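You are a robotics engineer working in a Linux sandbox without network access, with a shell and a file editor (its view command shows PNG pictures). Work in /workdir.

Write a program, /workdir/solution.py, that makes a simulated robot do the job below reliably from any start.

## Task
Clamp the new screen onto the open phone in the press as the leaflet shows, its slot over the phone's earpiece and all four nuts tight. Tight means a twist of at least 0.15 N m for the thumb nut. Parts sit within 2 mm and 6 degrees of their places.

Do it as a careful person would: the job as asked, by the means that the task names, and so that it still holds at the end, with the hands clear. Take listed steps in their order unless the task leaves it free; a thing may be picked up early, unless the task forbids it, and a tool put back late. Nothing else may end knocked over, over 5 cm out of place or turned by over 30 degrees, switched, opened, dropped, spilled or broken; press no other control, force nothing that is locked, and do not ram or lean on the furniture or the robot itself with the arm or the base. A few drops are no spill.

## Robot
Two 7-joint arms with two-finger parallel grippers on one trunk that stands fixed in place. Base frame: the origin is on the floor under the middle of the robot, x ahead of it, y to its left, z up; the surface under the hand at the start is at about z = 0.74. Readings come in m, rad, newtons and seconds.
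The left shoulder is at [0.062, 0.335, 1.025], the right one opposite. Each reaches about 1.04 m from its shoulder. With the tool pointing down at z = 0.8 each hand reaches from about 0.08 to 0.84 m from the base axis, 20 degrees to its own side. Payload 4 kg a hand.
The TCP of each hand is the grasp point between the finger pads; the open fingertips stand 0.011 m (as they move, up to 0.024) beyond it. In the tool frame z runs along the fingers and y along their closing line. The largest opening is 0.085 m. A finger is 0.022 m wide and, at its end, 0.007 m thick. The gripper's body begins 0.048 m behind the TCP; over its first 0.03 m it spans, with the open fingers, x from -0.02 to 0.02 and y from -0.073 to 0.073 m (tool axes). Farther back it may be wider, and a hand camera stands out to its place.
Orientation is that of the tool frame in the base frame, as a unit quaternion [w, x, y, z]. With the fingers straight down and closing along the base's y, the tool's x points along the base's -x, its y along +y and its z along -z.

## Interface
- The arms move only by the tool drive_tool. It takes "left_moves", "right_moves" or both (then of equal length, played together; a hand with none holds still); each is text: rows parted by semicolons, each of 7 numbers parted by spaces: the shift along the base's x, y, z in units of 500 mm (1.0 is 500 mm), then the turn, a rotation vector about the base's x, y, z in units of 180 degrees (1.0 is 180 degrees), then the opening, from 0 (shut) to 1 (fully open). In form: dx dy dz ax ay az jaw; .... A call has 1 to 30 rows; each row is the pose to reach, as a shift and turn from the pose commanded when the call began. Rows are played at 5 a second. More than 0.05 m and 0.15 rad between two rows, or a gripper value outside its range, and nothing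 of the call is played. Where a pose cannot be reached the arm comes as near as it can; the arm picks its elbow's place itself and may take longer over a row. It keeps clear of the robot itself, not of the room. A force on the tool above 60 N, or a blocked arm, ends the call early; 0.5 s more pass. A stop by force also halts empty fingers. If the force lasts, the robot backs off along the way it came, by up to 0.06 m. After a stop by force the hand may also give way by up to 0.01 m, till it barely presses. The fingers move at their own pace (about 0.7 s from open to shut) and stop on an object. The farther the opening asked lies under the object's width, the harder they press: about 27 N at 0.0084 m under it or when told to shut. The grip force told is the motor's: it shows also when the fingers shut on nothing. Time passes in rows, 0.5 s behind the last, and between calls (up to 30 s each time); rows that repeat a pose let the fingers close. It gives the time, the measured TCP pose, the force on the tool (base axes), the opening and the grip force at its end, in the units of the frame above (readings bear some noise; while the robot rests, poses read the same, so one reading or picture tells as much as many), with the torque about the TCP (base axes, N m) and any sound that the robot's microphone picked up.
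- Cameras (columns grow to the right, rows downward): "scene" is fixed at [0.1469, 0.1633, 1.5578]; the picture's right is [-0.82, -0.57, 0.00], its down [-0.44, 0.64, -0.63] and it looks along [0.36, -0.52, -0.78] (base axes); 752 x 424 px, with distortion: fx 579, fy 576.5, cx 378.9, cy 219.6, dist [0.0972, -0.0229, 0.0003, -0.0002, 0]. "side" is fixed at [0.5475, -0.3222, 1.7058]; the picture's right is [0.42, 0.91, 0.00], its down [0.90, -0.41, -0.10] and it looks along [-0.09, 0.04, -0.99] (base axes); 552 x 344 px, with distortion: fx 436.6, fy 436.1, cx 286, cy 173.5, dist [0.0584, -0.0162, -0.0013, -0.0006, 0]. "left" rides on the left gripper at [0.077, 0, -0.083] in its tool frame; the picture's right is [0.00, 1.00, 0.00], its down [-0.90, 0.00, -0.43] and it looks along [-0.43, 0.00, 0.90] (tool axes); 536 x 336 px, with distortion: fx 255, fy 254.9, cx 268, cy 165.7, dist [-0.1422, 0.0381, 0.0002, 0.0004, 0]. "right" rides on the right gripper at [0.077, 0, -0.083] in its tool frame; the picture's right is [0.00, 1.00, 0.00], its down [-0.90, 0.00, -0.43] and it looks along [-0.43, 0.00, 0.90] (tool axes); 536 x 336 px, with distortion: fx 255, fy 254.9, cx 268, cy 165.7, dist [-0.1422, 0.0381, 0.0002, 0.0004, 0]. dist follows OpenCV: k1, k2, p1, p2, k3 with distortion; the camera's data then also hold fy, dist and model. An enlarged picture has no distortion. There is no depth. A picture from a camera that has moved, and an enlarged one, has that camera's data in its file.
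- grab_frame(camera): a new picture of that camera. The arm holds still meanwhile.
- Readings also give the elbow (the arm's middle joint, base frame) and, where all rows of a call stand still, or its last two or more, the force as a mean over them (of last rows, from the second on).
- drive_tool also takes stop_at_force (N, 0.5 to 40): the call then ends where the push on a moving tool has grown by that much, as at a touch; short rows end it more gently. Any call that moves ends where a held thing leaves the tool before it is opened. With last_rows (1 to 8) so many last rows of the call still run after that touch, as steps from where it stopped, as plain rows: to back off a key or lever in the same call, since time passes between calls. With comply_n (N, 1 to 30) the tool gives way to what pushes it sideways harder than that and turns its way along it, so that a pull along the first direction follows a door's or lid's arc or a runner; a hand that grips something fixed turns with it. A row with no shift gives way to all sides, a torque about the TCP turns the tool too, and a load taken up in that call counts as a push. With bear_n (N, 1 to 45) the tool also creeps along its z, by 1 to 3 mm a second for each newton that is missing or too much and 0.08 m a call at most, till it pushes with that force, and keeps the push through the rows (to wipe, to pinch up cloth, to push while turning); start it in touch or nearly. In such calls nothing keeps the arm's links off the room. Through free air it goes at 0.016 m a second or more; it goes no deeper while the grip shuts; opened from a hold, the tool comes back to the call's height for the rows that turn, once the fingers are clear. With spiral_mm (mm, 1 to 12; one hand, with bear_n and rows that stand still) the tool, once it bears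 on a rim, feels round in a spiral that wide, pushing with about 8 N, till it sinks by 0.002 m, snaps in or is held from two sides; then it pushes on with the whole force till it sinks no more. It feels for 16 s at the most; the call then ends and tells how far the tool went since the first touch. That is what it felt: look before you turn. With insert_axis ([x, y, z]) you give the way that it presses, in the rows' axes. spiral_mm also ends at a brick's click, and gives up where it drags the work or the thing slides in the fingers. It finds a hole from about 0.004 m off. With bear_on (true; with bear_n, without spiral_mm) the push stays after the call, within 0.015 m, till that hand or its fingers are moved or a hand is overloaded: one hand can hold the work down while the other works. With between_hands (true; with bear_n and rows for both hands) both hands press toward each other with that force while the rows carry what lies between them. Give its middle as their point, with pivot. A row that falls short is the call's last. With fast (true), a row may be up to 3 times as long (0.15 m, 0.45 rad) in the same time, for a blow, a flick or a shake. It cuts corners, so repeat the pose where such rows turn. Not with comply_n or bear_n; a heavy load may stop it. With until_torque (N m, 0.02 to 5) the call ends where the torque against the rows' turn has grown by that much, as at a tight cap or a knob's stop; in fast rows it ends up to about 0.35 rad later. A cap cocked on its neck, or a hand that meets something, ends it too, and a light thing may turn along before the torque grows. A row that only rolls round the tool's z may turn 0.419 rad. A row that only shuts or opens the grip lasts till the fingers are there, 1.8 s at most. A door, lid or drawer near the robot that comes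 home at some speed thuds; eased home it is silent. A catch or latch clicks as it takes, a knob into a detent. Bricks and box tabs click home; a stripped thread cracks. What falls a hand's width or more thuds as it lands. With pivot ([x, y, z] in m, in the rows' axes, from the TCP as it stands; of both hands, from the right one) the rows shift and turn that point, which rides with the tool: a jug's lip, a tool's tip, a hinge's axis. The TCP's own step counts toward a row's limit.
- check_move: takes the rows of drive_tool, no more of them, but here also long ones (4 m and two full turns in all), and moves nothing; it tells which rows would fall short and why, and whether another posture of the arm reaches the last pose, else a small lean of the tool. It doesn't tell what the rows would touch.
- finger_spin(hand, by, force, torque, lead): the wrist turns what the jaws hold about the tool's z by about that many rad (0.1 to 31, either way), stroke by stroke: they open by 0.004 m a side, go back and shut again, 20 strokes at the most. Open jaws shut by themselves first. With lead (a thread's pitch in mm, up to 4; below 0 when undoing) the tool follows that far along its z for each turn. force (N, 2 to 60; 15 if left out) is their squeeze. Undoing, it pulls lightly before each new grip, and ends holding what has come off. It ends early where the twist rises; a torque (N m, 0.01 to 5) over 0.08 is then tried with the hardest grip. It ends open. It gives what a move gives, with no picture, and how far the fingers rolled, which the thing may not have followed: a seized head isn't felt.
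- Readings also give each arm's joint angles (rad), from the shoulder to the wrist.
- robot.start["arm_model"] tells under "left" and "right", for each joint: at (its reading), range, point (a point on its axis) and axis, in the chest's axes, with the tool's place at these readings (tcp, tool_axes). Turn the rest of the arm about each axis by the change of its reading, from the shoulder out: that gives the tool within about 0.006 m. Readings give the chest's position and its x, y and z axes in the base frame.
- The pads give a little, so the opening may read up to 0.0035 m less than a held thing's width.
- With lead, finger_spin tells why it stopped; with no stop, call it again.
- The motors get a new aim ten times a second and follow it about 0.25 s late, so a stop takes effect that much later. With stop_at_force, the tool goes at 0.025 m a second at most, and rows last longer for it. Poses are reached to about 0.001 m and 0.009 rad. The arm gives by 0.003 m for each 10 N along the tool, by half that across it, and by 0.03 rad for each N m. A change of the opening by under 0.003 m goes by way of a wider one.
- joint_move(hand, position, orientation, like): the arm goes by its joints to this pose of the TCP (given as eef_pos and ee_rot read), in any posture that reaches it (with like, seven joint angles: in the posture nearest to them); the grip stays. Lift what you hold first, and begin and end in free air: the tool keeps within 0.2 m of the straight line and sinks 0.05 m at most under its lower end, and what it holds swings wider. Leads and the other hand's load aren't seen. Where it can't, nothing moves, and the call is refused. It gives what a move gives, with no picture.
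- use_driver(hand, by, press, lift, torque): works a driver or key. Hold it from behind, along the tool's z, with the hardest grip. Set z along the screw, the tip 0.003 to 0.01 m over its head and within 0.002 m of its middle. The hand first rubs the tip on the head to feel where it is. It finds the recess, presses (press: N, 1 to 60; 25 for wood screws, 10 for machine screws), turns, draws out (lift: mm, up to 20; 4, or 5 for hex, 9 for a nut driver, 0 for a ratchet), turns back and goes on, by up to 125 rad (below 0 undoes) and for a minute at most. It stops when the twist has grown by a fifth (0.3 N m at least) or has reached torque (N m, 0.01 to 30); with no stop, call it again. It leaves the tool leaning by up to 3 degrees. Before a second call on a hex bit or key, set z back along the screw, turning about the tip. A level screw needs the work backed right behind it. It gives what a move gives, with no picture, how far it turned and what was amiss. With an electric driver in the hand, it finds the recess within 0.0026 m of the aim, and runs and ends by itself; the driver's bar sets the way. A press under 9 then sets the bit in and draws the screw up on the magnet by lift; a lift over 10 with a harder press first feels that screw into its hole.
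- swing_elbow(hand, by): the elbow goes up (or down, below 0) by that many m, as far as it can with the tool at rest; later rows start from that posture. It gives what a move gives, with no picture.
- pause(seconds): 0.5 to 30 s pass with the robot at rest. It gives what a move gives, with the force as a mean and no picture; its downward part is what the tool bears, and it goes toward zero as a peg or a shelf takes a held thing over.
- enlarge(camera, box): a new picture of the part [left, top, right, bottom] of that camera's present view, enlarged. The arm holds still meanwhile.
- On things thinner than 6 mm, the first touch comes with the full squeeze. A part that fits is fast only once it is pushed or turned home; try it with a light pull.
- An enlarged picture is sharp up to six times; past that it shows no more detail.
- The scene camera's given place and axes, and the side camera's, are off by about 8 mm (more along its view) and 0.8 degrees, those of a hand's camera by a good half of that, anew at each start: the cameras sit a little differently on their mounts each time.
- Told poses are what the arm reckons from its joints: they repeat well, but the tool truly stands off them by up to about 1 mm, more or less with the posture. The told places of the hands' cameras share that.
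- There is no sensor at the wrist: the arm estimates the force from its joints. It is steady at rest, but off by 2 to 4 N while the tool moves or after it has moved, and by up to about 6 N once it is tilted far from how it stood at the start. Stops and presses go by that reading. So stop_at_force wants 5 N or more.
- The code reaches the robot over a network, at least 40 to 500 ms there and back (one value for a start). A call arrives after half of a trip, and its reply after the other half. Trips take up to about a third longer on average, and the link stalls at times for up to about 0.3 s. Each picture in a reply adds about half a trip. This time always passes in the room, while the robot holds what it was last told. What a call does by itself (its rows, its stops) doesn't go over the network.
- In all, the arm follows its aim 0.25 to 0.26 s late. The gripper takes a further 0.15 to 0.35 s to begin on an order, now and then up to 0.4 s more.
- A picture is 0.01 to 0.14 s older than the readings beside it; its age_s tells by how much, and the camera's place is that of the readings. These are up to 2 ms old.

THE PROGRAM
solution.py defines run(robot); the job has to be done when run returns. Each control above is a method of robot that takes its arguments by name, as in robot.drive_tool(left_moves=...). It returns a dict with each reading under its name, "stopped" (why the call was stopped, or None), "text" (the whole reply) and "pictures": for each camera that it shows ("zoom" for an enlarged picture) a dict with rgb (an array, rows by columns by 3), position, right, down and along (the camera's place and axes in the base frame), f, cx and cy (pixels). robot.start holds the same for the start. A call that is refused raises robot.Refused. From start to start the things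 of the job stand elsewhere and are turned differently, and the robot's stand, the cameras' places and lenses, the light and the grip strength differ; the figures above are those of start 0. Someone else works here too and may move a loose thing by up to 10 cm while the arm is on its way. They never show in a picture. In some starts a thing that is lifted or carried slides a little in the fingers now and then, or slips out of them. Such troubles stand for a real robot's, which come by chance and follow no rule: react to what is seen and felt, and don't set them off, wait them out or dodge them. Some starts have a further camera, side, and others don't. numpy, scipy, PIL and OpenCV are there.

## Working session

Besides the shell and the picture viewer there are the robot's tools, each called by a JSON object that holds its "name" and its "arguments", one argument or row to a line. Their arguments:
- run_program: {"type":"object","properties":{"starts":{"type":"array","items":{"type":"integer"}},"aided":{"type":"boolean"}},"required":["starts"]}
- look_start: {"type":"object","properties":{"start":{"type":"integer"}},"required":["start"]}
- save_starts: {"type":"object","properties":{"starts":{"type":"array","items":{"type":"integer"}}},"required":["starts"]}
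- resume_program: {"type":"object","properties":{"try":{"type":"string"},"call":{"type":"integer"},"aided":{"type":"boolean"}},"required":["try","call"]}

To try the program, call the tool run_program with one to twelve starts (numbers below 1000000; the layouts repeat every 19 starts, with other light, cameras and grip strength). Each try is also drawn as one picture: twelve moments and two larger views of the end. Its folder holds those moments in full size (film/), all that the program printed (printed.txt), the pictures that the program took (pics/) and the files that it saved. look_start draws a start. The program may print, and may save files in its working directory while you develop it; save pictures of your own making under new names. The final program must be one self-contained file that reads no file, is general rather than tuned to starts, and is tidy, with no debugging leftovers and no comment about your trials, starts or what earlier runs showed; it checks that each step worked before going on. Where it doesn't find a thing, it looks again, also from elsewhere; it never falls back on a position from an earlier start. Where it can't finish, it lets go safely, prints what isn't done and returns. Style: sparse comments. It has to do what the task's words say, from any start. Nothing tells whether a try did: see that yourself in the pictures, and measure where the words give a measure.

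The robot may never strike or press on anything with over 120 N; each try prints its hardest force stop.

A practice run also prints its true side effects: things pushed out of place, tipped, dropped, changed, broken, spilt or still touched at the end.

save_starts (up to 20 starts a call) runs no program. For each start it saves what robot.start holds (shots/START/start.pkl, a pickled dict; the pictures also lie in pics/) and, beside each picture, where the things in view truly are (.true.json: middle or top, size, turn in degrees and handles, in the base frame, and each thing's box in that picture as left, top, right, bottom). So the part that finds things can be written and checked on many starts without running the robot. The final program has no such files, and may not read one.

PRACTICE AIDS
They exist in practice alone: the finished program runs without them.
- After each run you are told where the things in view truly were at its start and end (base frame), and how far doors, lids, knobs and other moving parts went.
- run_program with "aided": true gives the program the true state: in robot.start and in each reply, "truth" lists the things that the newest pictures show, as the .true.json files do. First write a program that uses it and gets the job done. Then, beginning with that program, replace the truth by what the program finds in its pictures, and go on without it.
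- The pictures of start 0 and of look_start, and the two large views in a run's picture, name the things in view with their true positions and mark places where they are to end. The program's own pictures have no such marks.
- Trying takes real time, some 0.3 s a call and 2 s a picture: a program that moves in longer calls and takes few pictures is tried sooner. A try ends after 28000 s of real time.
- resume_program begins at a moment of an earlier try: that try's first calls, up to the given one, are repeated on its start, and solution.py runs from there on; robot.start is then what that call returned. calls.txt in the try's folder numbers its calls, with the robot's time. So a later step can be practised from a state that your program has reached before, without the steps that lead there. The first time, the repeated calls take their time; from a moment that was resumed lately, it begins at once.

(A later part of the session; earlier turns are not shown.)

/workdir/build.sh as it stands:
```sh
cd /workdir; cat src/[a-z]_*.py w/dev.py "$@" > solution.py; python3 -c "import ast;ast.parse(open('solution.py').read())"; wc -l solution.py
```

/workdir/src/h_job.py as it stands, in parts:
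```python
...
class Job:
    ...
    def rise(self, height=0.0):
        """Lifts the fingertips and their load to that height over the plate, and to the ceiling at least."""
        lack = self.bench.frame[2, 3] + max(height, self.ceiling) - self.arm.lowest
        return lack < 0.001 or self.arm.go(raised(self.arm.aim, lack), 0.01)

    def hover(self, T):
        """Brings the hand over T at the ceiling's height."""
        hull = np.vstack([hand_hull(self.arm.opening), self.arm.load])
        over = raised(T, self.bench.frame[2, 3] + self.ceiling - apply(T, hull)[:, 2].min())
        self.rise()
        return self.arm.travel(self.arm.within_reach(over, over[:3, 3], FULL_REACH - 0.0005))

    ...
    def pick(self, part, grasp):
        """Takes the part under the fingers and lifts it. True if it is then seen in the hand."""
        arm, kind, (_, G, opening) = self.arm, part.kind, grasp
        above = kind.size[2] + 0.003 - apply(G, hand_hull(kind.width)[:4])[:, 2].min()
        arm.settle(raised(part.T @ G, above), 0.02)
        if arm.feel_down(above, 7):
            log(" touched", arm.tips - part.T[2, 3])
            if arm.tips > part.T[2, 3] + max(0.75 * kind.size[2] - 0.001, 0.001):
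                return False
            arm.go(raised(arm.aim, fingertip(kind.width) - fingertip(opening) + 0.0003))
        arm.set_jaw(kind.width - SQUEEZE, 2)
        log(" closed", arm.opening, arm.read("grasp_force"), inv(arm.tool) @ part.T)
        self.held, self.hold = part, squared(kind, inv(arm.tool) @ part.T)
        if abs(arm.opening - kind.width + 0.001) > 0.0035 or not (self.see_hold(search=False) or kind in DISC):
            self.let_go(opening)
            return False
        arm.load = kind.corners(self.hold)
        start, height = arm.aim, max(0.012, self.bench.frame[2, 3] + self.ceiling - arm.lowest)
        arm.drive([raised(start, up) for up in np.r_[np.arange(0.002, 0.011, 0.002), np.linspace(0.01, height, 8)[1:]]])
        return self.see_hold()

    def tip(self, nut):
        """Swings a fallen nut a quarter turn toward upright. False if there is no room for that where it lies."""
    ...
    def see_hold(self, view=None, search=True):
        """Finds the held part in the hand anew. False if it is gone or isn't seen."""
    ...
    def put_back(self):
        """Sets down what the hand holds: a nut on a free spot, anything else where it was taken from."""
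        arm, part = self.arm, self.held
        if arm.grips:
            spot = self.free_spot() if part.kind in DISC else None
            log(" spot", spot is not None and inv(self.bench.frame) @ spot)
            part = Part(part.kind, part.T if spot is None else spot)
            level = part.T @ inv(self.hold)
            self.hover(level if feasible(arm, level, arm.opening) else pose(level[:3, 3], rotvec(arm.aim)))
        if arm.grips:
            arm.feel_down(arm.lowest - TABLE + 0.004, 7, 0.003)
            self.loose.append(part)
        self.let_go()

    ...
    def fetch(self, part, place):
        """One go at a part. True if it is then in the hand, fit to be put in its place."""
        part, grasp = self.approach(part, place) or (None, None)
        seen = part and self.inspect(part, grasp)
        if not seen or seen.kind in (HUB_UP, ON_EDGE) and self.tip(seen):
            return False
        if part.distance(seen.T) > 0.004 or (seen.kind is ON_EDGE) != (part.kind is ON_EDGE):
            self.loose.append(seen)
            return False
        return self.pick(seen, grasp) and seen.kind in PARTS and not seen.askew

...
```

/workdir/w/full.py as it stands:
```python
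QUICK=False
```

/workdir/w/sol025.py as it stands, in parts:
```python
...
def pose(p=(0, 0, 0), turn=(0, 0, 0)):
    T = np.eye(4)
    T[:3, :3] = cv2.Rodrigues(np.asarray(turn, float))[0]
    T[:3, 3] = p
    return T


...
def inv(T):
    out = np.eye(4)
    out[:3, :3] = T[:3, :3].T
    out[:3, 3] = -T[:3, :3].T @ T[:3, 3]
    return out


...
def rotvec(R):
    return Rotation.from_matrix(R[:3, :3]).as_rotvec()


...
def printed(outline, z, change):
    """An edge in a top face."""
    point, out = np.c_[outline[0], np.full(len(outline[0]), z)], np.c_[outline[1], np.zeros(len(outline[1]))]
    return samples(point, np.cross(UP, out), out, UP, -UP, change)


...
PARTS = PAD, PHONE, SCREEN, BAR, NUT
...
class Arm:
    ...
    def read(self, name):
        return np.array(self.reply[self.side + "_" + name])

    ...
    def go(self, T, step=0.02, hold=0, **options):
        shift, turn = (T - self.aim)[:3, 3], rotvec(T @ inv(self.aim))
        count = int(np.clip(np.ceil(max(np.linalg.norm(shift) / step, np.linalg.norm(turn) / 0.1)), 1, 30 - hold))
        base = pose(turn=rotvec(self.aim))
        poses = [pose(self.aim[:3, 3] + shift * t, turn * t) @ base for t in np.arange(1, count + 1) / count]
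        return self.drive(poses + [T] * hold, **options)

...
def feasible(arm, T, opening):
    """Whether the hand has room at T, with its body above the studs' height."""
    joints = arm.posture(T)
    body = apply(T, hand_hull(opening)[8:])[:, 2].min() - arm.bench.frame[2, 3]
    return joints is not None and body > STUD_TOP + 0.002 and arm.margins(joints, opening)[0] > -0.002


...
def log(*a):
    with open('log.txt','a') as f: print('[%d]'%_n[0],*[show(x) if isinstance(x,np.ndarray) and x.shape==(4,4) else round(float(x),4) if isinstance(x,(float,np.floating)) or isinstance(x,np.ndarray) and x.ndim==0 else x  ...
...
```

View /workdir/runs/025_start60/film.png

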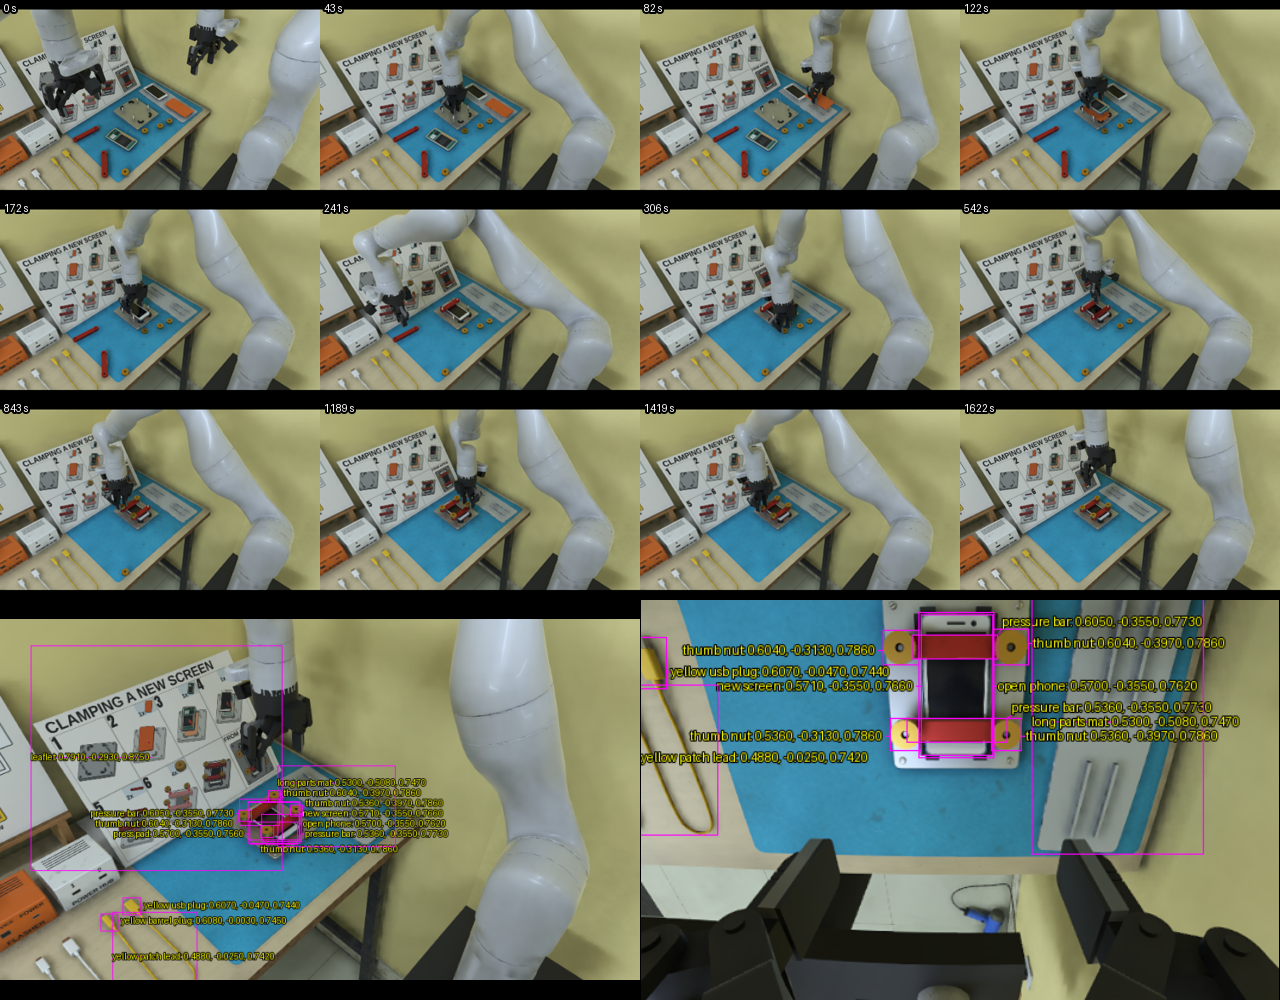

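```bash
cd /workdir && ls runs/025_start60/film; python3 - <<'E'
import cv2,glob,numpy as np
rows=[]
for s in (60,58,66):
    f=sorted(glob.glob(f'runs/025_start{s}/film/*.png'))
    a=cv2.imread(f[0]); 
    b=[cv2.imread(x) for x in f if cv2.imread(x).shape==a.shape][-1]
    rows.append(cv2.resize(np.hstack([a,b,cv2.absdiff(a,b)*2]),None,fx=0.75,fy=0.75))
w=min(r.shape[1] for r in rows)
cv2.imwrite('w/a.png',np.vstack([r[:,:w] for r in rows]))
E
```

```text
00_0s.png
01_43s.png
02_82s.png
03_122s.png
04_172s.png
05_241s.png
06_306s.png
07_542s.png
08_843s.png
09_1189s.png
10_1419s.png
11_1622s.png
```

View /workdir/w/a.png

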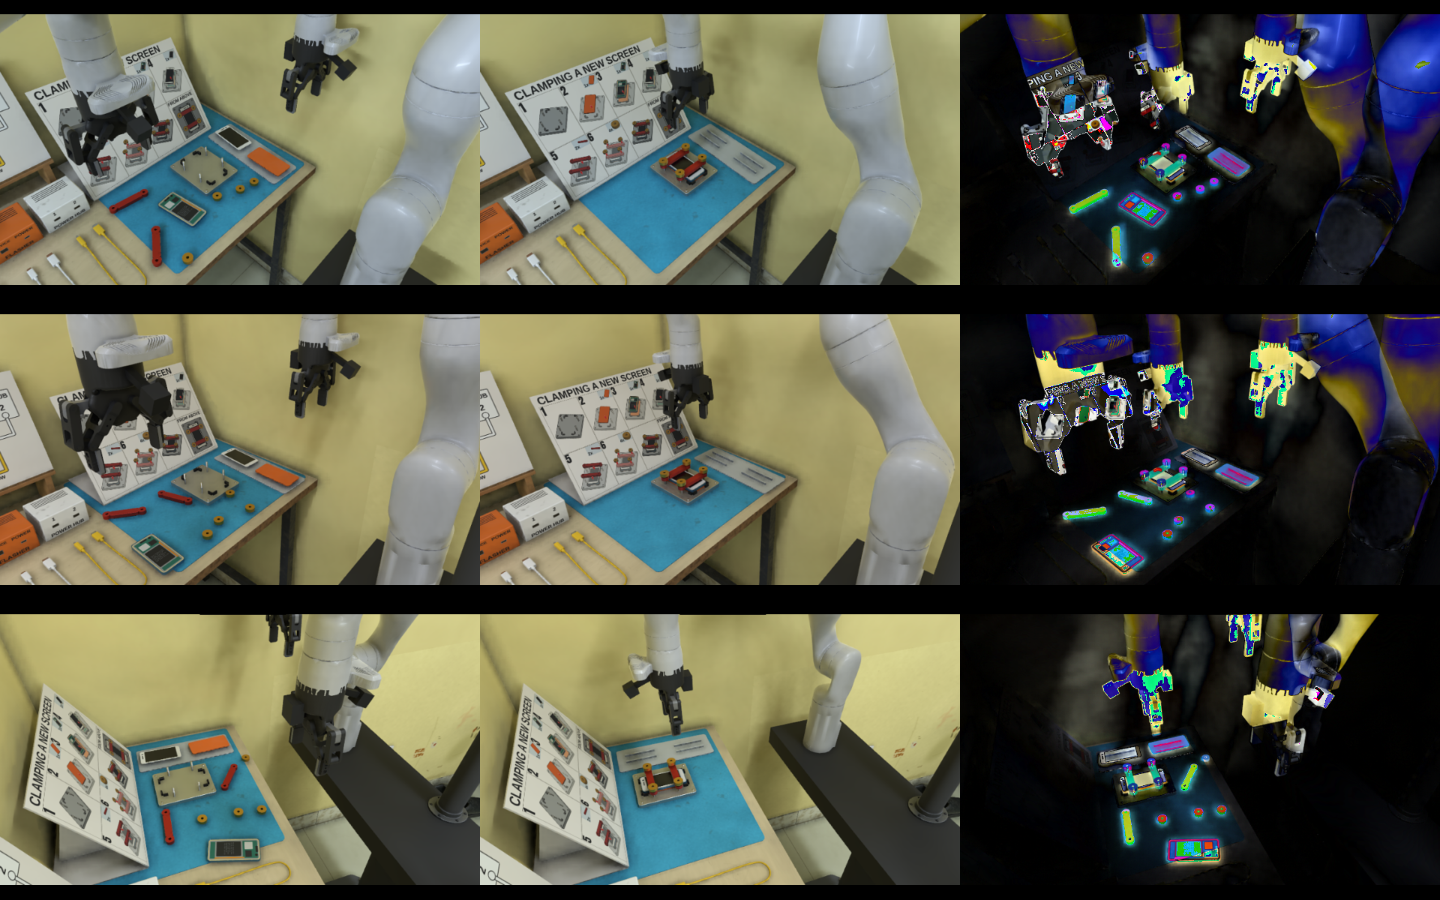

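```bash
cd /workdir && cat > w/sub.py <<'E'
def sub(p,*pairs):
    s=open('/workdir/src/'+p).read()
    for a,b in pairs:
        assert s.count(a)==1,(p,a,s.count(a))
        s=s.replace(a,b)
    open('/workdir/src/'+p,'w').write(s)
E
python3 - <<'E'
exec(open('w/sub.py').read())
sub('h_job.py',
('''        """Takes the part under the fingers and lifts it. True if it is then seen in the hand."""''',
 '''        """Takes the part under the fingers and lifts it. True if it is then seen to sit square in the hand."""'''),
('''        return self.see_hold()

    def tip''','''        return not part.askew and self.see_hold()

    def tip'''),
('''        return self.pick(seen, grasp) and seen.kind in PARTS and not seen.askew''','''        return self.pick(seen, grasp) and seen.kind in PARTS'''),
('''            level = part.T @ inv(self.hold)
            self.hover(level if feasible(arm, level, arm.opening) else pose(level[:3, 3], rotvec(arm.aim)))
''','''            level = part.T @ inv(self.hold)
            if not (feasible(arm, level, arm.opening) and self.hover(level)) and arm.grips:
                self.rise()
                arm.go(pose(((part.T - arm.tool @ self.hold)[:3, 3]) * (1, 1, 0)) @ arm.aim)
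'''))
sub('h_job.py',('pose(((part.T - arm.tool @ self.hold)[:3, 3]) * (1, 1, 0))','pose((part.T - arm.tool @ self.hold)[:3, 3] * (1, 1, 0))'))
E
sed -n '/def put_back/,/self.let_go()/p' src/h_job.py
```

```text
    def put_back(self):
        """Sets down what the hand holds: a nut on a free spot, anything else where it was taken from."""
        arm, part = self.arm, self.held
        if arm.grips:
            spot = self.free_spot() if part.kind in DISC else None
            log(" spot", spot is not None and inv(self.bench.frame) @ spot)
            part = Part(part.kind, part.T if spot is None else spot)
            level = part.T @ inv(self.hold)
            if not (feasible(arm, level, arm.opening) and self.hover(level)) and arm.grips:
                self.rise()
                arm.go(pose((part.T - arm.tool @ self.hold)[:3, 3] * (1, 1, 0)) @ arm.aim)
        if arm.grips:
            arm.feel_down(arm.lowest - TABLE + 0.004, 7, 0.003)
            self.loose.append(part)
        self.let_go()
```

```bash
cd /workdir && sh build.sh w/full.py && cat > w/st.sh <<'E'
for r in /workdir/runs/$1_start*; do echo "${r##*start} $(cat $r/printed.txt | tr '\n' ' ') $(grep -E "spin 2.5" $r/log.txt | awk '{printf "%s%.1f ", ($0 ~ /twist/ ? "" : "!"), $(NF-1)}')"; done
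python3 /workdir/w/sum.py $1 | sed -E 's/ d\([^)]*\)//g; s/ T[-0-9.]+//g; s/ s0.[0-2][0-9]\([^)]*\)/ s0/g'
E
```

```text
1528 solution.py
```

{"name": "run_program", "arguments": {
  "starts": [68,69,71,72,74,75,80,82,83,84,85,89]
}}

```text
start 68: the program ran to its end; ended at 1559 s after 524 calls; force stops 0; side effects: none; picture: runs/026_start68/film.png
truly, at the start (base frame, m): press pad middle [0.435, -0.417, 0.755], turned -88.0 degrees; open phone middle [0.462, -0.129, 0.746], turned 119.0 degrees; new screen middle [0.587, -0.417, 0.754], turned -92.0 degrees; pressure bar middle [0.597, -0.028, 0.748], turned -154.0 degrees; pressure bar middle [0.602, -0.174, 0.748], turned 175.0 degrees; thumb nut middle [0.656, -0.105, 0.749], turned 129.0 degrees; thumb nut middle [0.434, -0.269, 0.749], turned -89.0 degrees; thumb nut middle [0.38, -0.264, 0.749], turned 39.0 degrees; thumb nut middle [0.459, -0.316, 0.749], turned 100.0 degrees; yellow patch lead middle [0.488, 0.075, 0.742]; long parts mat middle [0.511, -0.417, 0.747], turned -90.0 degrees; yellow usb plug middle [0.607, 0.053, 0.744], turned -90.0 degrees; yellow barrel plug middle [0.608, 0.097, 0.745], turned -90.0 degrees; white patch lead middle [0.489, 0.183, 0.742]; white usb plug middle [0.607, 0.161, 0.744], turned -90.0 degrees; leaflet middle [0.789, -0.235, 0.875], turned -90.0 degrees
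truly, at the end (base frame, m): press pad middle [0.57, -0.255, 0.756], turned -90.0 degrees; open phone middle [0.57, -0.254, 0.762], turned -90.0 degrees; new screen middle [0.57, -0.255, 0.766], turned -90.0 degrees; pressure bar middle [0.604, -0.254, 0.773], turned -90.0 degrees; pressure bar middle [0.536, -0.255, 0.773], turned -90.0 degrees; thumb nut middle [0.536, -0.213, 0.786], turned 89.0 degrees; thumb nut middle [0.536, -0.297, 0.786], turned -124.0 degrees; thumb nut middle [0.604, -0.297, 0.786], turned -5.0 degrees; thumb nut middle [0.604, -0.213, 0.786], turned 69.0 degrees; long parts mat middle [0.511, -0.417, 0.747], turned -90.0 degrees; leaflet middle [0.789, -0.235, 0.875], turned -90.0 degrees; yellow usb plug middle [0.607, 0.053, 0.744], turned -90.0 degrees; yellow patch lead middle [0.488, 0.075, 0.742]; blue patch lead middle [0.488, 0.291, 0.743]; yellow barrel plug middle [0.608, 0.097, 0.745], turned -90.0 degrees; white patch lead middle [0.489, 0.183, 0.742]
The screen is clamped.

start 69: the program ran to its end; ended at 1634 s after 492 calls; force stops 0; side effects: none; picture: runs/026_start69/film.png
truly, at the start (base frame, m): press pad middle [0.389, -0.383, 0.755], turned -96.0 degrees; open phone middle [0.39, -0.06, 0.746], turned -180.0 degrees; new screen middle [0.539, -0.405, 0.754], turned -100.0 degrees; pressure bar middle [0.552, -0.129, 0.748], turned -91.0 degrees; pressure bar middle [0.599, -0.083, 0.748], turned -92.0 degrees; thumb nut middle [0.487, -0.007, 0.749], turned 53.0 degrees; thumb nut middle [0.357, -0.223, 0.749], turned 14.0 degrees; thumb nut middle [0.381, -0.162, 0.749], turned -60.0 degrees; thumb nut middle [0.452, -0.154, 0.749], turned -7.0 degrees; yellow patch lead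 middle [0.438, 0.075, 0.742]; yellow usb plug middle [0.557, 0.053, 0.744], turned -90.0 degrees; white patch lead middle [0.439, 0.183, 0.742]; yellow barrel plug middle [0.558, 0.097, 0.745], turned -90.0 degrees; white usb plug middle [0.557, 0.161, 0.744], turned -90.0 degrees; white usb-c plug middle [0.558, 0.205, 0.743], turned -90.0 degrees; long parts mat middle [0.464, -0.394, 0.747], turned -98.0 degrees
truly, at the end (base frame, m): press pad middle [0.52, -0.255, 0.756], turned -90.0 degrees; open phone middle [0.52, -0.255, 0.762], turned -90.0 degrees; new screen middle [0.52, -0.255, 0.766], turned -90.0 degrees; pressure bar middle [0.486, -0.255, 0.773], turned -90.0 degrees; pressure bar middle [0.554, -0.255, 0.773], turned -90.0 degrees; thumb nut middle [0.486, -0.213, 0.786], turned 42.0 degrees; thumb nut middle [0.554, -0.213, 0.786], turned -34.0 degrees; thumb nut middle [0.554, -0.297, 0.786], turned -89.0 degrees; thumb nut middle [0.486, -0.297, 0.786], turned -40.0 degrees; long parts mat middle [0.464, -0.394, 0.747], turned -98.0 degrees; leaflet middle [0.739, -0.235, 0.875], turned -90.0 degrees; blue patch lead middle [0.438, 0.291, 0.743]; yellow usb plug middle [0.557, 0.053, 0.744], turned -90.0 degrees; yellow patch lead middle [0.438, 0.075, 0.742]; white patch lead middle [0.439, 0.183, 0.742]; yellow barrel plug middle [0.558, 0.097, 0.745], turned -90.0 degrees
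The screen is clamped.

start 71: the program ran to its end; ended at 1605 s after 505 calls; force stops 0; side effects: none; picture: runs/026_start71/film.png
truly, at the start (base frame, m): press pad middle [0.354, -0.508, 0.755], turned -87.0 degrees; open phone middle [0.344, -0.231, 0.746], turned -88.0 degrees; new screen middle [0.506, -0.507, 0.754], turned -91.0 degrees; pressure bar middle [0.485, -0.222, 0.748], turned -93.0 degrees; pressure bar middle [0.566, -0.184, 0.748], turned -96.0 degrees; thumb nut middle [0.298, -0.143, 0.749], turned -114.0 degrees; thumb nut middle [0.372, -0.082, 0.747], turned 1.0 degrees; thumb nut middle [0.364, -0.356, 0.749], turned -64.0 degrees; thumb nut middle [0.422, -0.155, 0.749], turned -56.0 degrees; long parts mat middle [0.43, -0.507, 0.747], turned -89.0 degrees; yellow patch lead middle [0.388, -0.025, 0.742]; white patch lead middle [0.389, 0.083, 0.742]; yellow barrel plug middle [0.508, -0.003, 0.745], turned -90.0 degrees; yellow usb plug middle [0.507, -0.047, 0.744], turned -90.0 degrees; leaflet middle [0.695, -0.307, 0.875], turned -90.0 degrees; white usb plug middle [0.507, 0.061, 0.744], turned -90.0 degrees
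truly, at the end (base frame, m): press pad middle [0.47, -0.355, 0.756], turned -90.0 degrees; open phone middle [0.47, -0.354, 0.762], turned -90.0 degrees; new screen middle [0.47, -0.355, 0.766], turned -90.0 degrees; pressure bar middle [0.505, -0.355, 0.773], turned 90.0 degrees; pressure bar middle [0.436, -0.355, 0.773], turned 90.0 degrees; thumb nut middle [0.504, -0.313, 0.786], turned -128.0 degrees; thumb nut middle [0.436, -0.397, 0.786], turned -26.0 degrees; thumb nut middle [0.504, -0.397, 0.786], turned -104.0 degrees; thumb nut middle [0.436, -0.313, 0.786], turned -88.0 degrees; long parts mat middle [0.43, -0.507, 0.747], turned -89.0 degrees; leaflet middle [0.695, -0.307, 0.875], turned -90.0 degrees; yellow usb plug middle [0.507, -0.047, 0.744], turned -90.0 degrees; yellow patch lead middle [0.388, -0.025, 0.742]; blue patch lead middle [0.388, 0.191, 0.743]; yellow barrel plug middle [0.508, -0.003, 0.745], turned -90.0 degrees; blue network plug middle [0.509, 0.213, 0.745], turned -90.0 degrees
The screen is clamped.

start 72: the program ran to its end; ended at 1495 s after 490 calls; force stops 0; side effects: none; picture: runs/026_start72/film.png
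truly, at the start (base frame, m): press pad middle [0.543, -0.38, 0.755], turned -86.0 degrees; open phone middle [0.572, -0.123, 0.746], turned -92.0 degrees; new screen middle [0.695, -0.375, 0.754], turned -90.0 degrees; pressure bar middle [0.721, -0.081, 0.748], turned -138.0 degrees; pressure bar middle [0.556, -0.237, 0.748], turned -103.0 degrees; thumb nut middle [0.665, -0.163, 0.749], turned 1.0 degrees; thumb nut middle [0.642, -0.063, 0.749], turned 6.0 degrees; thumb nut middle [0.486, -0.221, 0.749], turned 107.0 degrees; thumb nut middle [0.517, -0.052, 0.749], turned 28.0 degrees; yellow patch lead middle [0.588, 0.075, 0.742]; long parts mat middle [0.619, -0.377, 0.747], turned -88.0 degrees; white patch lead middle [0.589, 0.183, 0.742]; yellow usb plug middle [0.707, 0.053, 0.744], turned -90.0 degrees; yellow barrel plug middle [0.708, 0.097, 0.745], turned -90.0 degrees; blue patch lead middle [0.588, 0.291, 0.743]; white usb plug middle [0.707, 0.161, 0.744], turned -90.0 degrees
truly, at the end (base frame, m): press pad middle [0.67, -0.255, 0.756], turned -90.0 degrees; open phone middle [0.67, -0.255, 0.762], turned -90.0 degrees; new screen middle [0.67, -0.255, 0.766], turned -90.0 degrees; pressure bar middle [0.636, -0.255, 0.773], turned -90.0 degrees; pressure bar middle [0.704, -0.255, 0.773], turned -90.0 degrees; thumb nut middle [0.636, -0.213, 0.786], turned -107.0 degrees; thumb nut middle [0.636, -0.297, 0.786], turned -46.0 degrees; thumb nut middle [0.704, -0.213, 0.786], turned 72.0 degrees; thumb nut middle [0.704, -0.297, 0.786], turned -14.0 degrees; long parts mat middle [0.619, -0.377, 0.747], turned -88.0 degrees; leaflet middle [0.891, -0.243, 0.875], turned -90.0 degrees; yellow usb plug middle [0.707, 0.053, 0.744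], turned -90.0 degrees; yellow patch lead middle [0.588, 0.075, 0.742]; yellow barrel plug middle [0.708, 0.097, 0.745], turned -90.0 degrees
The screen is clamped.

start 74: the program ran to its end; ended at 1611 s after 548 calls; force stops 0; side effects: none; picture: runs/026_start74/film.png
truly, at the start (base frame, m): press pad middle [0.546, -0.375, 0.755], turned -86.0 degrees; open phone middle [0.594, -0.134, 0.746], turned -85.0 degrees; new screen middle [0.698, -0.369, 0.754], turned -90.0 degrees; pressure bar middle [0.606, -0.005, 0.748], turned 12.0 degrees; pressure bar middle [0.726, -0.149, 0.748], turned -34.0 degrees; thumb nut middle [0.568, -0.209, 0.749], turned -100.0 degrees; thumb nut middle [0.559, -0.063, 0.749], turned 94.0 degrees; thumb nut middle [0.521, -0.227, 0.749], turned -117.0 degrees; thumb nut middle [0.645, -0.062, 0.749], turned -106.0 degrees; long parts mat middle [0.622, -0.372, 0.747], turned -88.0 degrees; yellow patch lead middle [0.588, 0.075, 0.742]; white patch lead middle [0.589, 0.183, 0.742]; yellow usb plug middle [0.707, 0.053, 0.744], turned -90.0 degrees; yellow barrel plug middle [0.708, 0.097, 0.745], turned -90.0 degrees; white usb plug middle [0.707, 0.161, 0.744], turned -90.0 degrees; white usb-c plug middle [0.708, 0.205, 0.743], turned -90.0 degrees
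truly, at the end (base frame, m): press pad middle [0.67, -0.255, 0.756], turned -90.0 degrees; open phone middle [0.67, -0.255, 0.762], turned -90.0 degrees; new screen middle [0.67, -0.255, 0.766], turned -90.0 degrees; pressure bar middle [0.704, -0.254, 0.773], turned 90.0 degrees; pressure bar middle [0.636, -0.254, 0.773], turned 90.0 degrees; thumb nut middle [0.636, -0.297, 0.786], turned -150.0 degrees; thumb nut middle [0.636, -0.213, 0.786], turned 64.0 degrees; thumb nut middle [0.704, -0.213, 0.786], turned -154.0 degrees; thumb nut middle [0.704, -0.297, 0.786], turned -137.0 degrees; long parts mat middle [0.622, -0.372, 0.747], turned -88.0 degrees; leaflet middle [0.889, -0.235, 0.875], turned -90.0 degrees; yellow usb plug middle [0.707, 0.053, 0.744], turned -90.0 degrees; yellow patch lead middle [0.588, 0.075, 0.742]; yellow barrel plug middle [0.708, 0.097, 0.745], turned -90.0 degrees
The screen is clamped.

start 75: the program ran to its end; ended at 1612 s after 501 calls; force stops 0; side effects: none; picture: runs/026_start75/film.png
truly, at the start (base frame, m): press pad middle [0.459, -0.375, 0.755], turned -90.0 degrees; open phone middle [0.436, -0.151, 0.746], turned -95.0 degrees; new screen middle [0.611, -0.38, 0.754], turned -94.0 degrees; pressure bar middle [0.628, -0.139, 0.748], turned -90.0 degrees; pressure bar middle [0.5, 0.001, 0.748], turned 13.0 degrees; thumb nut middle [0.558, -0.167, 0.749], turned -69.0 degrees; thumb nut middle [0.417, -0.282, 0.749], turned -36.0 degrees; thumb nut middle [0.446, -0.227, 0.749], turned -62.0 degrees; thumb nut middle [0.45, -0.069, 0.749], turned 172.0 degrees; long parts mat middle [0.535, -0.377, 0.747], turned -92.0 degrees; yellow patch lead middle [0.488, 0.075,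 0.742]; white patch lead middle [0.489, 0.183, 0.742]; yellow usb plug middle [0.607, 0.053, 0.744], turned -90.0 degrees; yellow barrel plug middle [0.608, 0.097, 0.745], turned -90.0 degrees; leaflet middle [0.794, -0.264, 0.875], turned -90.0 degrees; white usb plug middle [0.607, 0.161, 0.744], turned -90.0 degrees
truly, at the end (base frame, m): press pad middle [0.57, -0.255, 0.756], turned -90.0 degrees; open phone middle [0.57, -0.255, 0.762], turned -90.0 degrees; new screen middle [0.57, -0.255, 0.766], turned -90.0 degrees; pressure bar middle [0.536, -0.254, 0.773], turned -90.0 degrees; pressure bar middle [0.604, -0.255, 0.773], turned 90.0 degrees; thumb nut middle [0.536, -0.213, 0.786], turned 178.0 degrees; thumb nut middle [0.604, -0.213, 0.786], turned -76.0 degrees; thumb nut middle [0.536, -0.297, 0.786], turned -89.0 degrees; thumb nut middle [0.604, -0.297, 0.786], turned 150.0 degrees; long parts mat middle [0.535, -0.377, 0.747], turned -92.0 degrees; leaflet middle [0.794, -0.264, 0.875], turned -90.0 degrees; yellow usb plug middle [0.607, 0.053, 0.744], turned -90.0 degrees; yellow patch lead middle [0.488, 0.075, 0.742]; blue patch lead middle [0.488, 0.291, 0.743]; yellow barrel plug middle [0.608, 0.097, 0.745], turned -90.0 degrees; white patch lead middle [0.489, 0.183, 0.742]
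The screen is clamped.

start 80: the program ran to its end; ended at 1714 s after 497 calls; force stops 0; side effects: none; picture: runs/026_start80/film.png
truly, at the start (base frame, m): press pad middle [0.544, -0.41, 0.755], turned -92.0 degrees; open phone middle [0.591, -0.063, 0.746], turned 44.0 degrees; new screen middle [0.696, -0.42, 0.754], turned -96.0 degrees; pressure bar middle [0.69, -0.051, 0.748], turned 79.0 degrees; pressure bar middle [0.757, -0.13, 0.748], turned -96.0 degrees; thumb nut middle [0.548, -0.161, 0.749], turned -164.0 degrees; thumb nut middle [0.591, -0.182, 0.749], turned 96.0 degrees; thumb nut middle [0.528, -0.259, 0.749], turned -44.0 degrees; thumb nut middle [0.499, -0.308, 0.749], turned -69.0 degrees; blue patch lead middle [0.588, 0.291, 0.743]; blue network plug middle [0.709, 0.313, 0.745], turned -90.0 degrees; blue network plug middle [0.709, 0.269, 0.745], turned -90.0 degrees; white patch lead middle [0.589, 0.183, 0.742]; focus bracket middle [0.61, 0.794, 0.764], turned -84.0 degrees; long parts mat middle [0.62, -0.415, 0.747], turned -94.0 degrees; white usb-c plug middle [0.708, 0.205, 0.743], turned -90.0 degrees
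truly, at the end (base frame, m): press pad middle [0.67, -0.255, 0.756], turned -90.0 degrees; open phone middle [0.67, -0.255, 0.762], turned -90.0 degrees; new screen middle [0.67, -0.254, 0.766], turned -90.0 degrees; pressure bar middle [0.704, -0.255, 0.773], turned 90.0 degrees; pressure bar middle [0.636, -0.255, 0.773], turned -90.0 degrees; thumb nut middle [0.704, -0.297, 0.786], turned 171.0 degrees; thumb nut middle [0.636, -0.213, 0.786], turned 119.0 degrees; thumb nut middle [0.636, -0.297, 0.786], turned -84.0 degrees; thumb nut middle [0.704, -0.213, 0.786], turned -123.0 degrees; long parts mat middle [0.62, -0.415, 0.747], turned -94.0 degrees; leaflet middle [0.892, -0.227, 0.875], turned -91.0 degrees; blue patch lead middle [0.588, 0.291, 0.743]; yellow usb plug middle [0.707, 0.053, 0.744], turned -90.0 degrees; blue network plug middle [0.709, 0.313, 0.745], turned -90.0 degrees; yellow patch lead middle [0.588, 0.075, 0.742]; blue network plug middle [0.709, 0.269, 0.745], turned -90.0 degrees
The screen is clamped.

start 82: the program ran to its end; ended at 1548 s after 503 calls; force stops 0; side effects: none; picture: runs/026_start82/film.png
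truly, at the start (base frame, m): press pad middle [0.534, -0.369, 0.755], turned -88.0 degrees; open phone middle [0.543, -0.085, 0.746], turned 11.0 degrees; new screen middle [0.686, -0.368, 0.754], turned -92.0 degrees; pressure bar middle [0.654, -0.132, 0.748], turned 114.0 degrees; pressure bar middle [0.739, -0.134, 0.748], turned 103.0 degrees; thumb nut middle [0.577, -0.249, 0.749], turned -163.0 degrees; thumb nut middle [0.523, -0.223, 0.749], turned 107.0 degrees; thumb nut middle [0.477, -0.185, 0.748], turned -163.0 degrees; thumb nut middle [0.724, -0.007, 0.749], turned 132.0 degrees; long parts mat middle [0.61, -0.368, 0.747], turned -90.0 degrees; yellow patch lead middle [0.588, 0.075, 0.742]; white patch lead middle [0.589, 0.183, 0.742]; yellow usb plug middle [0.707, 0.053, 0.744], turned -90.0 degrees; yellow barrel plug middle [0.708, 0.097, 0.745], turned -90.0 degrees; blue patch lead middle [0.588, 0.291, 0.743]
truly, at the end (base frame, m): press pad middle [0.67, -0.255, 0.756], turned -90.0 degrees; open phone middle [0.67, -0.255, 0.762], turned -90.0 degrees; new screen middle [0.671, -0.255, 0.766], turned -90.0 degrees; pressure bar middle [0.704, -0.255, 0.773], turned -90.0 degrees; pressure bar middle [0.636, -0.255, 0.773], turned -90.0 degrees; thumb nut middle [0.704, -0.213, 0.786], turned 161.0 degrees; thumb nut middle [0.636, -0.297, 0.786], turned 71.0 degrees; thumb nut middle [0.704, -0.297, 0.786], turned 167.0 degrees; thumb nut middle [0.636, -0.213, 0.786], turned 88.0 degrees; long parts mat middle [0.61, -0.368, 0.747], turned -90.0 degrees; leaflet middle [0.889, -0.235, 0.875], turned -90.0 degrees; yellow usb plug middle [0.707, 0.053, 0.744], turned -90.0 degrees; yellow patch lead middle [0.588, 0.075,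 0.742]; yellow barrel plug middle [0.708, 0.097, 0.745], turned -90.0 degrees
The screen is clamped.

start 83: the program ran to its end; ended at 1578 s after 524 calls; force stops 0; side effects: none; picture: runs/026_start83/film.png
truly, at the start (base frame, m): press pad middle [0.493, -0.413, 0.755], turned -89.0 degrees; open phone middle [0.512, -0.139, 0.746], turned -85.0 degrees; new screen middle [0.645, -0.415, 0.754], turned -93.0 degrees; pressure bar middle [0.622, -0.1, 0.748], turned -78.0 degrees; pressure bar middle [0.69, -0.087, 0.748], turned -91.0 degrees; thumb nut middle [0.466, -0.254, 0.749], turned 82.0 degrees; thumb nut middle [0.515, -0.244, 0.749], turned 7.0 degrees; thumb nut middle [0.486, -0.328, 0.749], turned -122.0 degrees; thumb nut middle [0.515, 0.005, 0.748], turned 60.0 degrees; long parts mat middle [0.569, -0.414, 0.747], turned -91.0 degrees; yellow patch lead middle [0.538, 0.075, 0.742]; yellow usb plug middle [0.657, 0.053, 0.744], turned -90.0 degrees; yellow barrel plug middle [0.658, 0.097, 0.745], turned -90.0 degrees; white patch lead middle [0.539, 0.183, 0.742]; white usb plug middle [0.657, 0.161, 0.744], turned -90.0 degrees; white usb-c plug middle [0.658, 0.205, 0.743], turned -90.0 degrees
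truly, at the end (base frame, m): press pad middle [0.62, -0.255, 0.756], turned -90.0 degrees; open phone middle [0.62, -0.255, 0.762], turned -90.0 degrees; new screen middle [0.621, -0.255, 0.766], turned -90.0 degrees; pressure bar middle [0.586, -0.255, 0.773], turned -90.0 degrees; pressure bar middle [0.654, -0.255, 0.773], turned -90.0 degrees; thumb nut middle [0.586, -0.297, 0.786], turned 52.0 degrees; thumb nut middle [0.654, -0.297, 0.786], turned -16.0 degrees; thumb nut middle [0.654, -0.213, 0.786], turned -152.0 degrees; thumb nut middle [0.586, -0.213, 0.786], turned 26.0 degrees; long parts mat middle [0.569, -0.414, 0.747], turned -91.0 degrees; leaflet middle [0.839, -0.235, 0.875], turned -90.0 degrees; yellow usb plug middle [0.657, 0.053, 0.744], turned -90.0 degrees; yellow patch lead middle [0.538, 0.075, 0.742]; yellow barrel plug middle [0.658, 0.097, 0.745], turned -90.0 degrees; blue patch lead middle [0.538, 0.291, 0.743]
The screen is clamped.

start 84: the program ran to its end; ended at 1669 s after 516 calls; force stops 0; side effects: none; picture: runs/026_start84/film.png
truly, at the start (base frame, m): press pad middle [0.742, 0.078, 0.755], turned -43.0 degrees; open phone middle [0.65, 0.365, 0.746], turned 140.0 degrees; new screen middle [0.85, 0.185, 0.754], turned -47.0 degrees; pressure bar middle [0.55, 0.428, 0.748], turned 79.0 degrees; pressure bar middle [0.565, 0.187, 0.748], turned -59.0 degrees; thumb nut middle [0.458, 0.362, 0.749], turned 34.0 degrees; thumb nut middle [0.544, 0.308, 0.749], turned 125.0 degrees; thumb nut middle [0.739, 0.202, 0.749], turned -165.0 degrees; thumb nut middle [0.498, 0.268, 0.749], turned 145.0 degrees; yellow patch lead middle [0.433, 0.469, 0.742]; white patch lead middle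 [0.357, 0.546, 0.742]; yellow usb plug middle [0.534, 0.538, 0.744], turned -45.0 degrees; yellow barrel plug middle [0.503, 0.569, 0.745], turned -45.0 degrees; white usb plug middle [0.457, 0.614, 0.744], turned -45.0 degrees
truly, at the end (base frame, m): press pad middle [0.725, 0.293, 0.756], turned -45.0 degrees; open phone middle [0.725, 0.293, 0.762], turned -45.0 degrees; new screen middle [0.725, 0.293, 0.766], turned -45.0 degrees; pressure bar middle [0.749, 0.317, 0.773], turned -45.0 degrees; pressure bar middle [0.701, 0.269, 0.773], turned -45.0 degrees; thumb nut middle [0.779, 0.288, 0.786], turned -2.0 degrees; thumb nut middle [0.671, 0.299, 0.786], turned 75.0 degrees; thumb nut middle [0.73, 0.24, 0.786], turned -174.0 degrees; thumb nut middle [0.719, 0.347, 0.786], turned 124.0 degrees; long parts mat middle [0.796, 0.132, 0.747], turned -45.0 degrees; leaflet middle [0.865, 0.462, 0.875], turned -45.0 degrees; yellow usb plug middle [0.534, 0.538, 0.744], turned -45.0 degrees; yellow patch lead middle [0.433, 0.469, 0.742]; yellow barrel plug middle [0.503, 0.569, 0.745], turned -45.0 degrees
The screen is clamped.

start 85: the program ran to its end; ended at 1580 s after 525 calls; force stops 0; side effects: none; picture: runs/026_start85/film.png
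truly, at the start (base frame, m): press pad middle [0.459, -0.447, 0.755], turned -88.0 degrees; open phone middle [0.505, -0.057, 0.746], turned 72.0 degrees; new screen middle [0.611, -0.447, 0.754], turned -92.0 degrees; pressure bar middle [0.637, -0.174, 0.748], turned 87.0 degrees; pressure bar middle [0.441, -0.291, 0.748], turned -126.0 degrees; thumb nut middle [0.46, -0.156, 0.749], turned 69.0 degrees; thumb nut middle [0.4, -0.145, 0.749], turned -169.0 degrees; thumb nut middle [0.368, -0.353, 0.747], turned -16.0 degrees; thumb nut middle [0.553, -0.165, 0.749], turned 174.0 degrees; yellow patch lead middle [0.488, 0.025, 0.742]; white patch lead middle [0.489, 0.133, 0.742]; yellow usb plug middle [0.607, 0.003, 0.744], turned -90.0 degrees; yellow barrel plug middle [0.608, 0.047, 0.745], turned -90.0 degrees; white usb plug middle [0.607, 0.111, 0.744], turned -90.0 degrees; blue patch lead middle [0.488, 0.241, 0.743]; white usb-c plug middle [0.608, 0.155, 0.743], turned -90.0 degrees
truly, at the end (base frame, m): press pad middle [0.57, -0.305, 0.756], turned -90.0 degrees; open phone middle [0.57, -0.305, 0.762], turned -90.0 degrees; new screen middle [0.57, -0.305, 0.766], turned -90.0 degrees; pressure bar middle [0.536, -0.305, 0.773], turned 90.0 degrees; pressure bar middle [0.605, -0.305, 0.773], turned -90.0 degrees; thumb nut middle [0.604, -0.347, 0.786], turned 41.0 degrees; thumb nut middle [0.536, -0.263, 0.786], turned 148.0 degrees; thumb nut middle [0.604, -0.263, 0.786], turned -65.0 degrees; thumb nut middle [0.536, -0.347, 0.786], turned 132.0 degrees; long parts mat middle [0.535, -0.447, 0.747], turned -90.0 degrees; leaflet middle [0.791, -0.29, 0.875], turned -90.0 degrees; yellow usb plug middle [0.607, 0.003, 0.744],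 turned -90.0 degrees; yellow patch lead middle [0.488, 0.025, 0.742]; blue patch lead middle [0.488, 0.241, 0.743]; yellow barrel plug middle [0.608, 0.047, 0.745], turned -90.0 degrees
The screen is clamped.

start 89: the program ran to its end; ended at 1591 s after 504 calls; force stops 0; side effects: none; picture: runs/026_start89/film.png
truly, at the start (base frame, m): press pad middle [0.391, -0.508, 0.755], turned -87.0 degrees; open phone middle [0.379, -0.162, 0.746], turned 117.0 degrees; new screen middle [0.543, -0.504, 0.754], turned -91.0 degrees; pressure bar middle [0.568, -0.174, 0.748], turned 37.0 degrees; pressure bar middle [0.486, -0.233, 0.748], turned 93.0 degrees; thumb nut middle [0.35, -0.314, 0.749], turned 24.0 degrees; thumb nut middle [0.611, -0.419, 0.749], turned -101.0 degrees; thumb nut middle [0.362, -0.368, 0.749], turned -95.0 degrees; thumb nut middle [0.489, -0.083, 0.747], turned -115.0 degrees; yellow patch lead middle [0.438, -0.025, 0.742]; long parts mat middle [0.467, -0.506, 0.747], turned -89.0 degrees; white patch lead middle [0.439, 0.083, 0.742]; yellow usb plug middle [0.557, -0.047, 0.744], turned -90.0 degrees; yellow barrel plug middle [0.558, -0.003, 0.745], turned -90.0 degrees; white usb plug middle [0.557, 0.061, 0.744], turned -90.0 degrees; leaflet middle [0.739, -0.335, 0.875], turned -90.0 degrees
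truly, at the end (base frame, m): press pad middle [0.52, -0.355, 0.756], turned -90.0 degrees; open phone middle [0.52, -0.355, 0.762], turned -90.0 degrees; new screen middle [0.52, -0.354, 0.766], turned -90.0 degrees; pressure bar middle [0.555, -0.355, 0.773], turned -90.0 degrees; pressure bar middle [0.486, -0.355, 0.773], turned -90.0 degrees; thumb nut middle [0.554, -0.397, 0.786], turned -15.0 degrees; thumb nut middle [0.486, -0.397, 0.786], turned -96.0 degrees; thumb nut middle [0.486, -0.313, 0.786], turned -123.0 degrees; thumb nut middle [0.554, -0.313, 0.786], turned -148.0 degrees; long parts mat middle [0.467, -0.506, 0.747], turned -89.0 degrees; leaflet middle [0.739, -0.335, 0.875], turned -90.0 degrees; yellow usb plug middle [0.557, -0.047, 0.744], turned -90.0 degrees; yellow patch lead middle [0.438, -0.025, 0.742]; blue patch lead middle [0.438, 0.191, 0.743]; yellow barrel plug middle [0.558, -0.003, 0.745], turned -90.0 degrees
The screen is clamped.
```

```bash
cd /workdir && cp solution.py w/sol026.py && sh w/st.sh 026
```

```text
68 The screen is clamped.  !2.5 1.6 1.9 1.5 0.0 0.0 0.0 0.0 0.4 
69 The screen is clamped.  1.6 1.6 !2.5 1.6 0.0 0.0 0.0 0.0 0.0 
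71 The screen is clamped.  0.6 !2.5 0.7 !2.5 0.5 0.0 0.0 0.0 0.2 0.0 
72 The screen is clamped.  !2.5 0.5 !2.5 1.9 0.0 1.2 0.0 0.0 0.0 0.0 
74 The screen is clamped.  1.9 2.3 !2.5 2.3 0.3 0.2 0.0 !2.5 0.2 0.4 
75 The screen is clamped.  1.9 !2.5 0.7 1.2 0.6 0.0 0.2 0.4 0.0 
80 The screen is clamped.  1.2 1.6 !2.5 1.9 0.0 0.0 0.0 0.0 0.0 
82 The screen is clamped.  !2.5 0.4 !2.5 0.8 0.2 0.8 0.3 0.0 0.0 0.0 
83 The screen is clamped.  1.8 !2.5 0.8 !2.5 0.6 0.2 0.0 0.2 0.0 0.0 
84 The screen is clamped.  1.9 1.9 0.7 0.0 0.0 0.4 0.2 0.0 
85 The screen is clamped.  2.3 2.1 !2.5 !2.5 0.0 0.7 0.4 0.0 0.2 0.4 
89 The screen is clamped.  1.7 !2.5 0.2 1.9 0.0 0.0 0.0 0.0 0.0 
start68 | pad@27 | phone@52 | screen@85 r(0.2 -0.0) top13.1 | bar@116 SLID@131(0.9 -0.2|-0.1 2.2) | bar@148 gNone PUSH@152 | bar@160 g7.91 | nut@193 | nut@260 | nut@328 | nut@398
start69 | pad@23 | phone@46 | screen@70 r(-0.2 -0.1) top13.1 | bar@100 | bar@132 | nut@160 | nut@230 | nut@295 | nut@363
start71 | pad@22 | phone@45 | screen@74 r(-0.3 -0.0) top13.1 | bar@103 | bar@131 | nut@160 | nut@230 | nut@300 | nut@368
start72 | pad@23 | phone@48 | screen@79 r(0.3 -0.3) top13.4 | bar@107 | bar@136 | nut@164 | nut@230 | nut@295 | nut@361
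start74 | pad@23 LOST@38 s0 s0 | pad@45 | phone@72 | screen@95 r(-0.1 0.1) top13.2 | bar@127 LOW0.00 | bar@135 | bar@167 | nut@199 | nut@277 | nut@343 | nut@409
start75 | pad@23 | phone@46 LOW0.09 | phone@53 | screen@80 r(-0.1 -0.0) top13.5 | bar@107 | bar@135 | nut@164 | nut@231 | nut@301 | nut@368
start80 | pad@22 | phone@47 | screen@71 r(-0.0 -0.3) top13.0 | bar@104 | bar@133 | nut@161 | nut@231 | nut@304 | nut@371
start82 | pad@22 | phone@48 | screen@76 r(-0.2 -0.1) top13.0 | bar@107 LOW0.00 | bar@115 | bar@146 | nut@174 | nut@239 | nut@305 | nut@372 h0.69
start83 | pad@22 | phone@57 | screen@82 r(-0.2 -0.3) top13.0 | bar@113 | bar@141 | nut@170 | nut@237 | nut@303 | nut@368 h0.27 SLID@380(-0.3 0.8|5.1 -2.1) | nut@385
start84 | pad@32 | phone@55 g5.72 | screen@79 g3.73 r(-0.4 0.1) top13.2 | bar@113 | bar@144 | nut@172 | nut@243 | nut@309 | nut@379
start85 | pad@22 LOST@40 s0.89(1.7 2.7 3.6|0.3 -3.9) s0.91(2.5 2.5 4.1|0.3 -3.5) s0.87(2.6 2.4 3.8|0.8 -2.9) | pad@48 | phone@78 | screen@101 r(0.1 0.1) top13.2 | bar@128 | bar@162 | nut@191 | nut@261 | nut@326 | nut@390
start89 | pad@22 | phone@45 | screen@68 r(0.3 -0.3) top13.1 | bar@96 LOW0.00 | bar@104 | bar@138 | nut@166 | nut@232 | nut@301 | nut@373
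```

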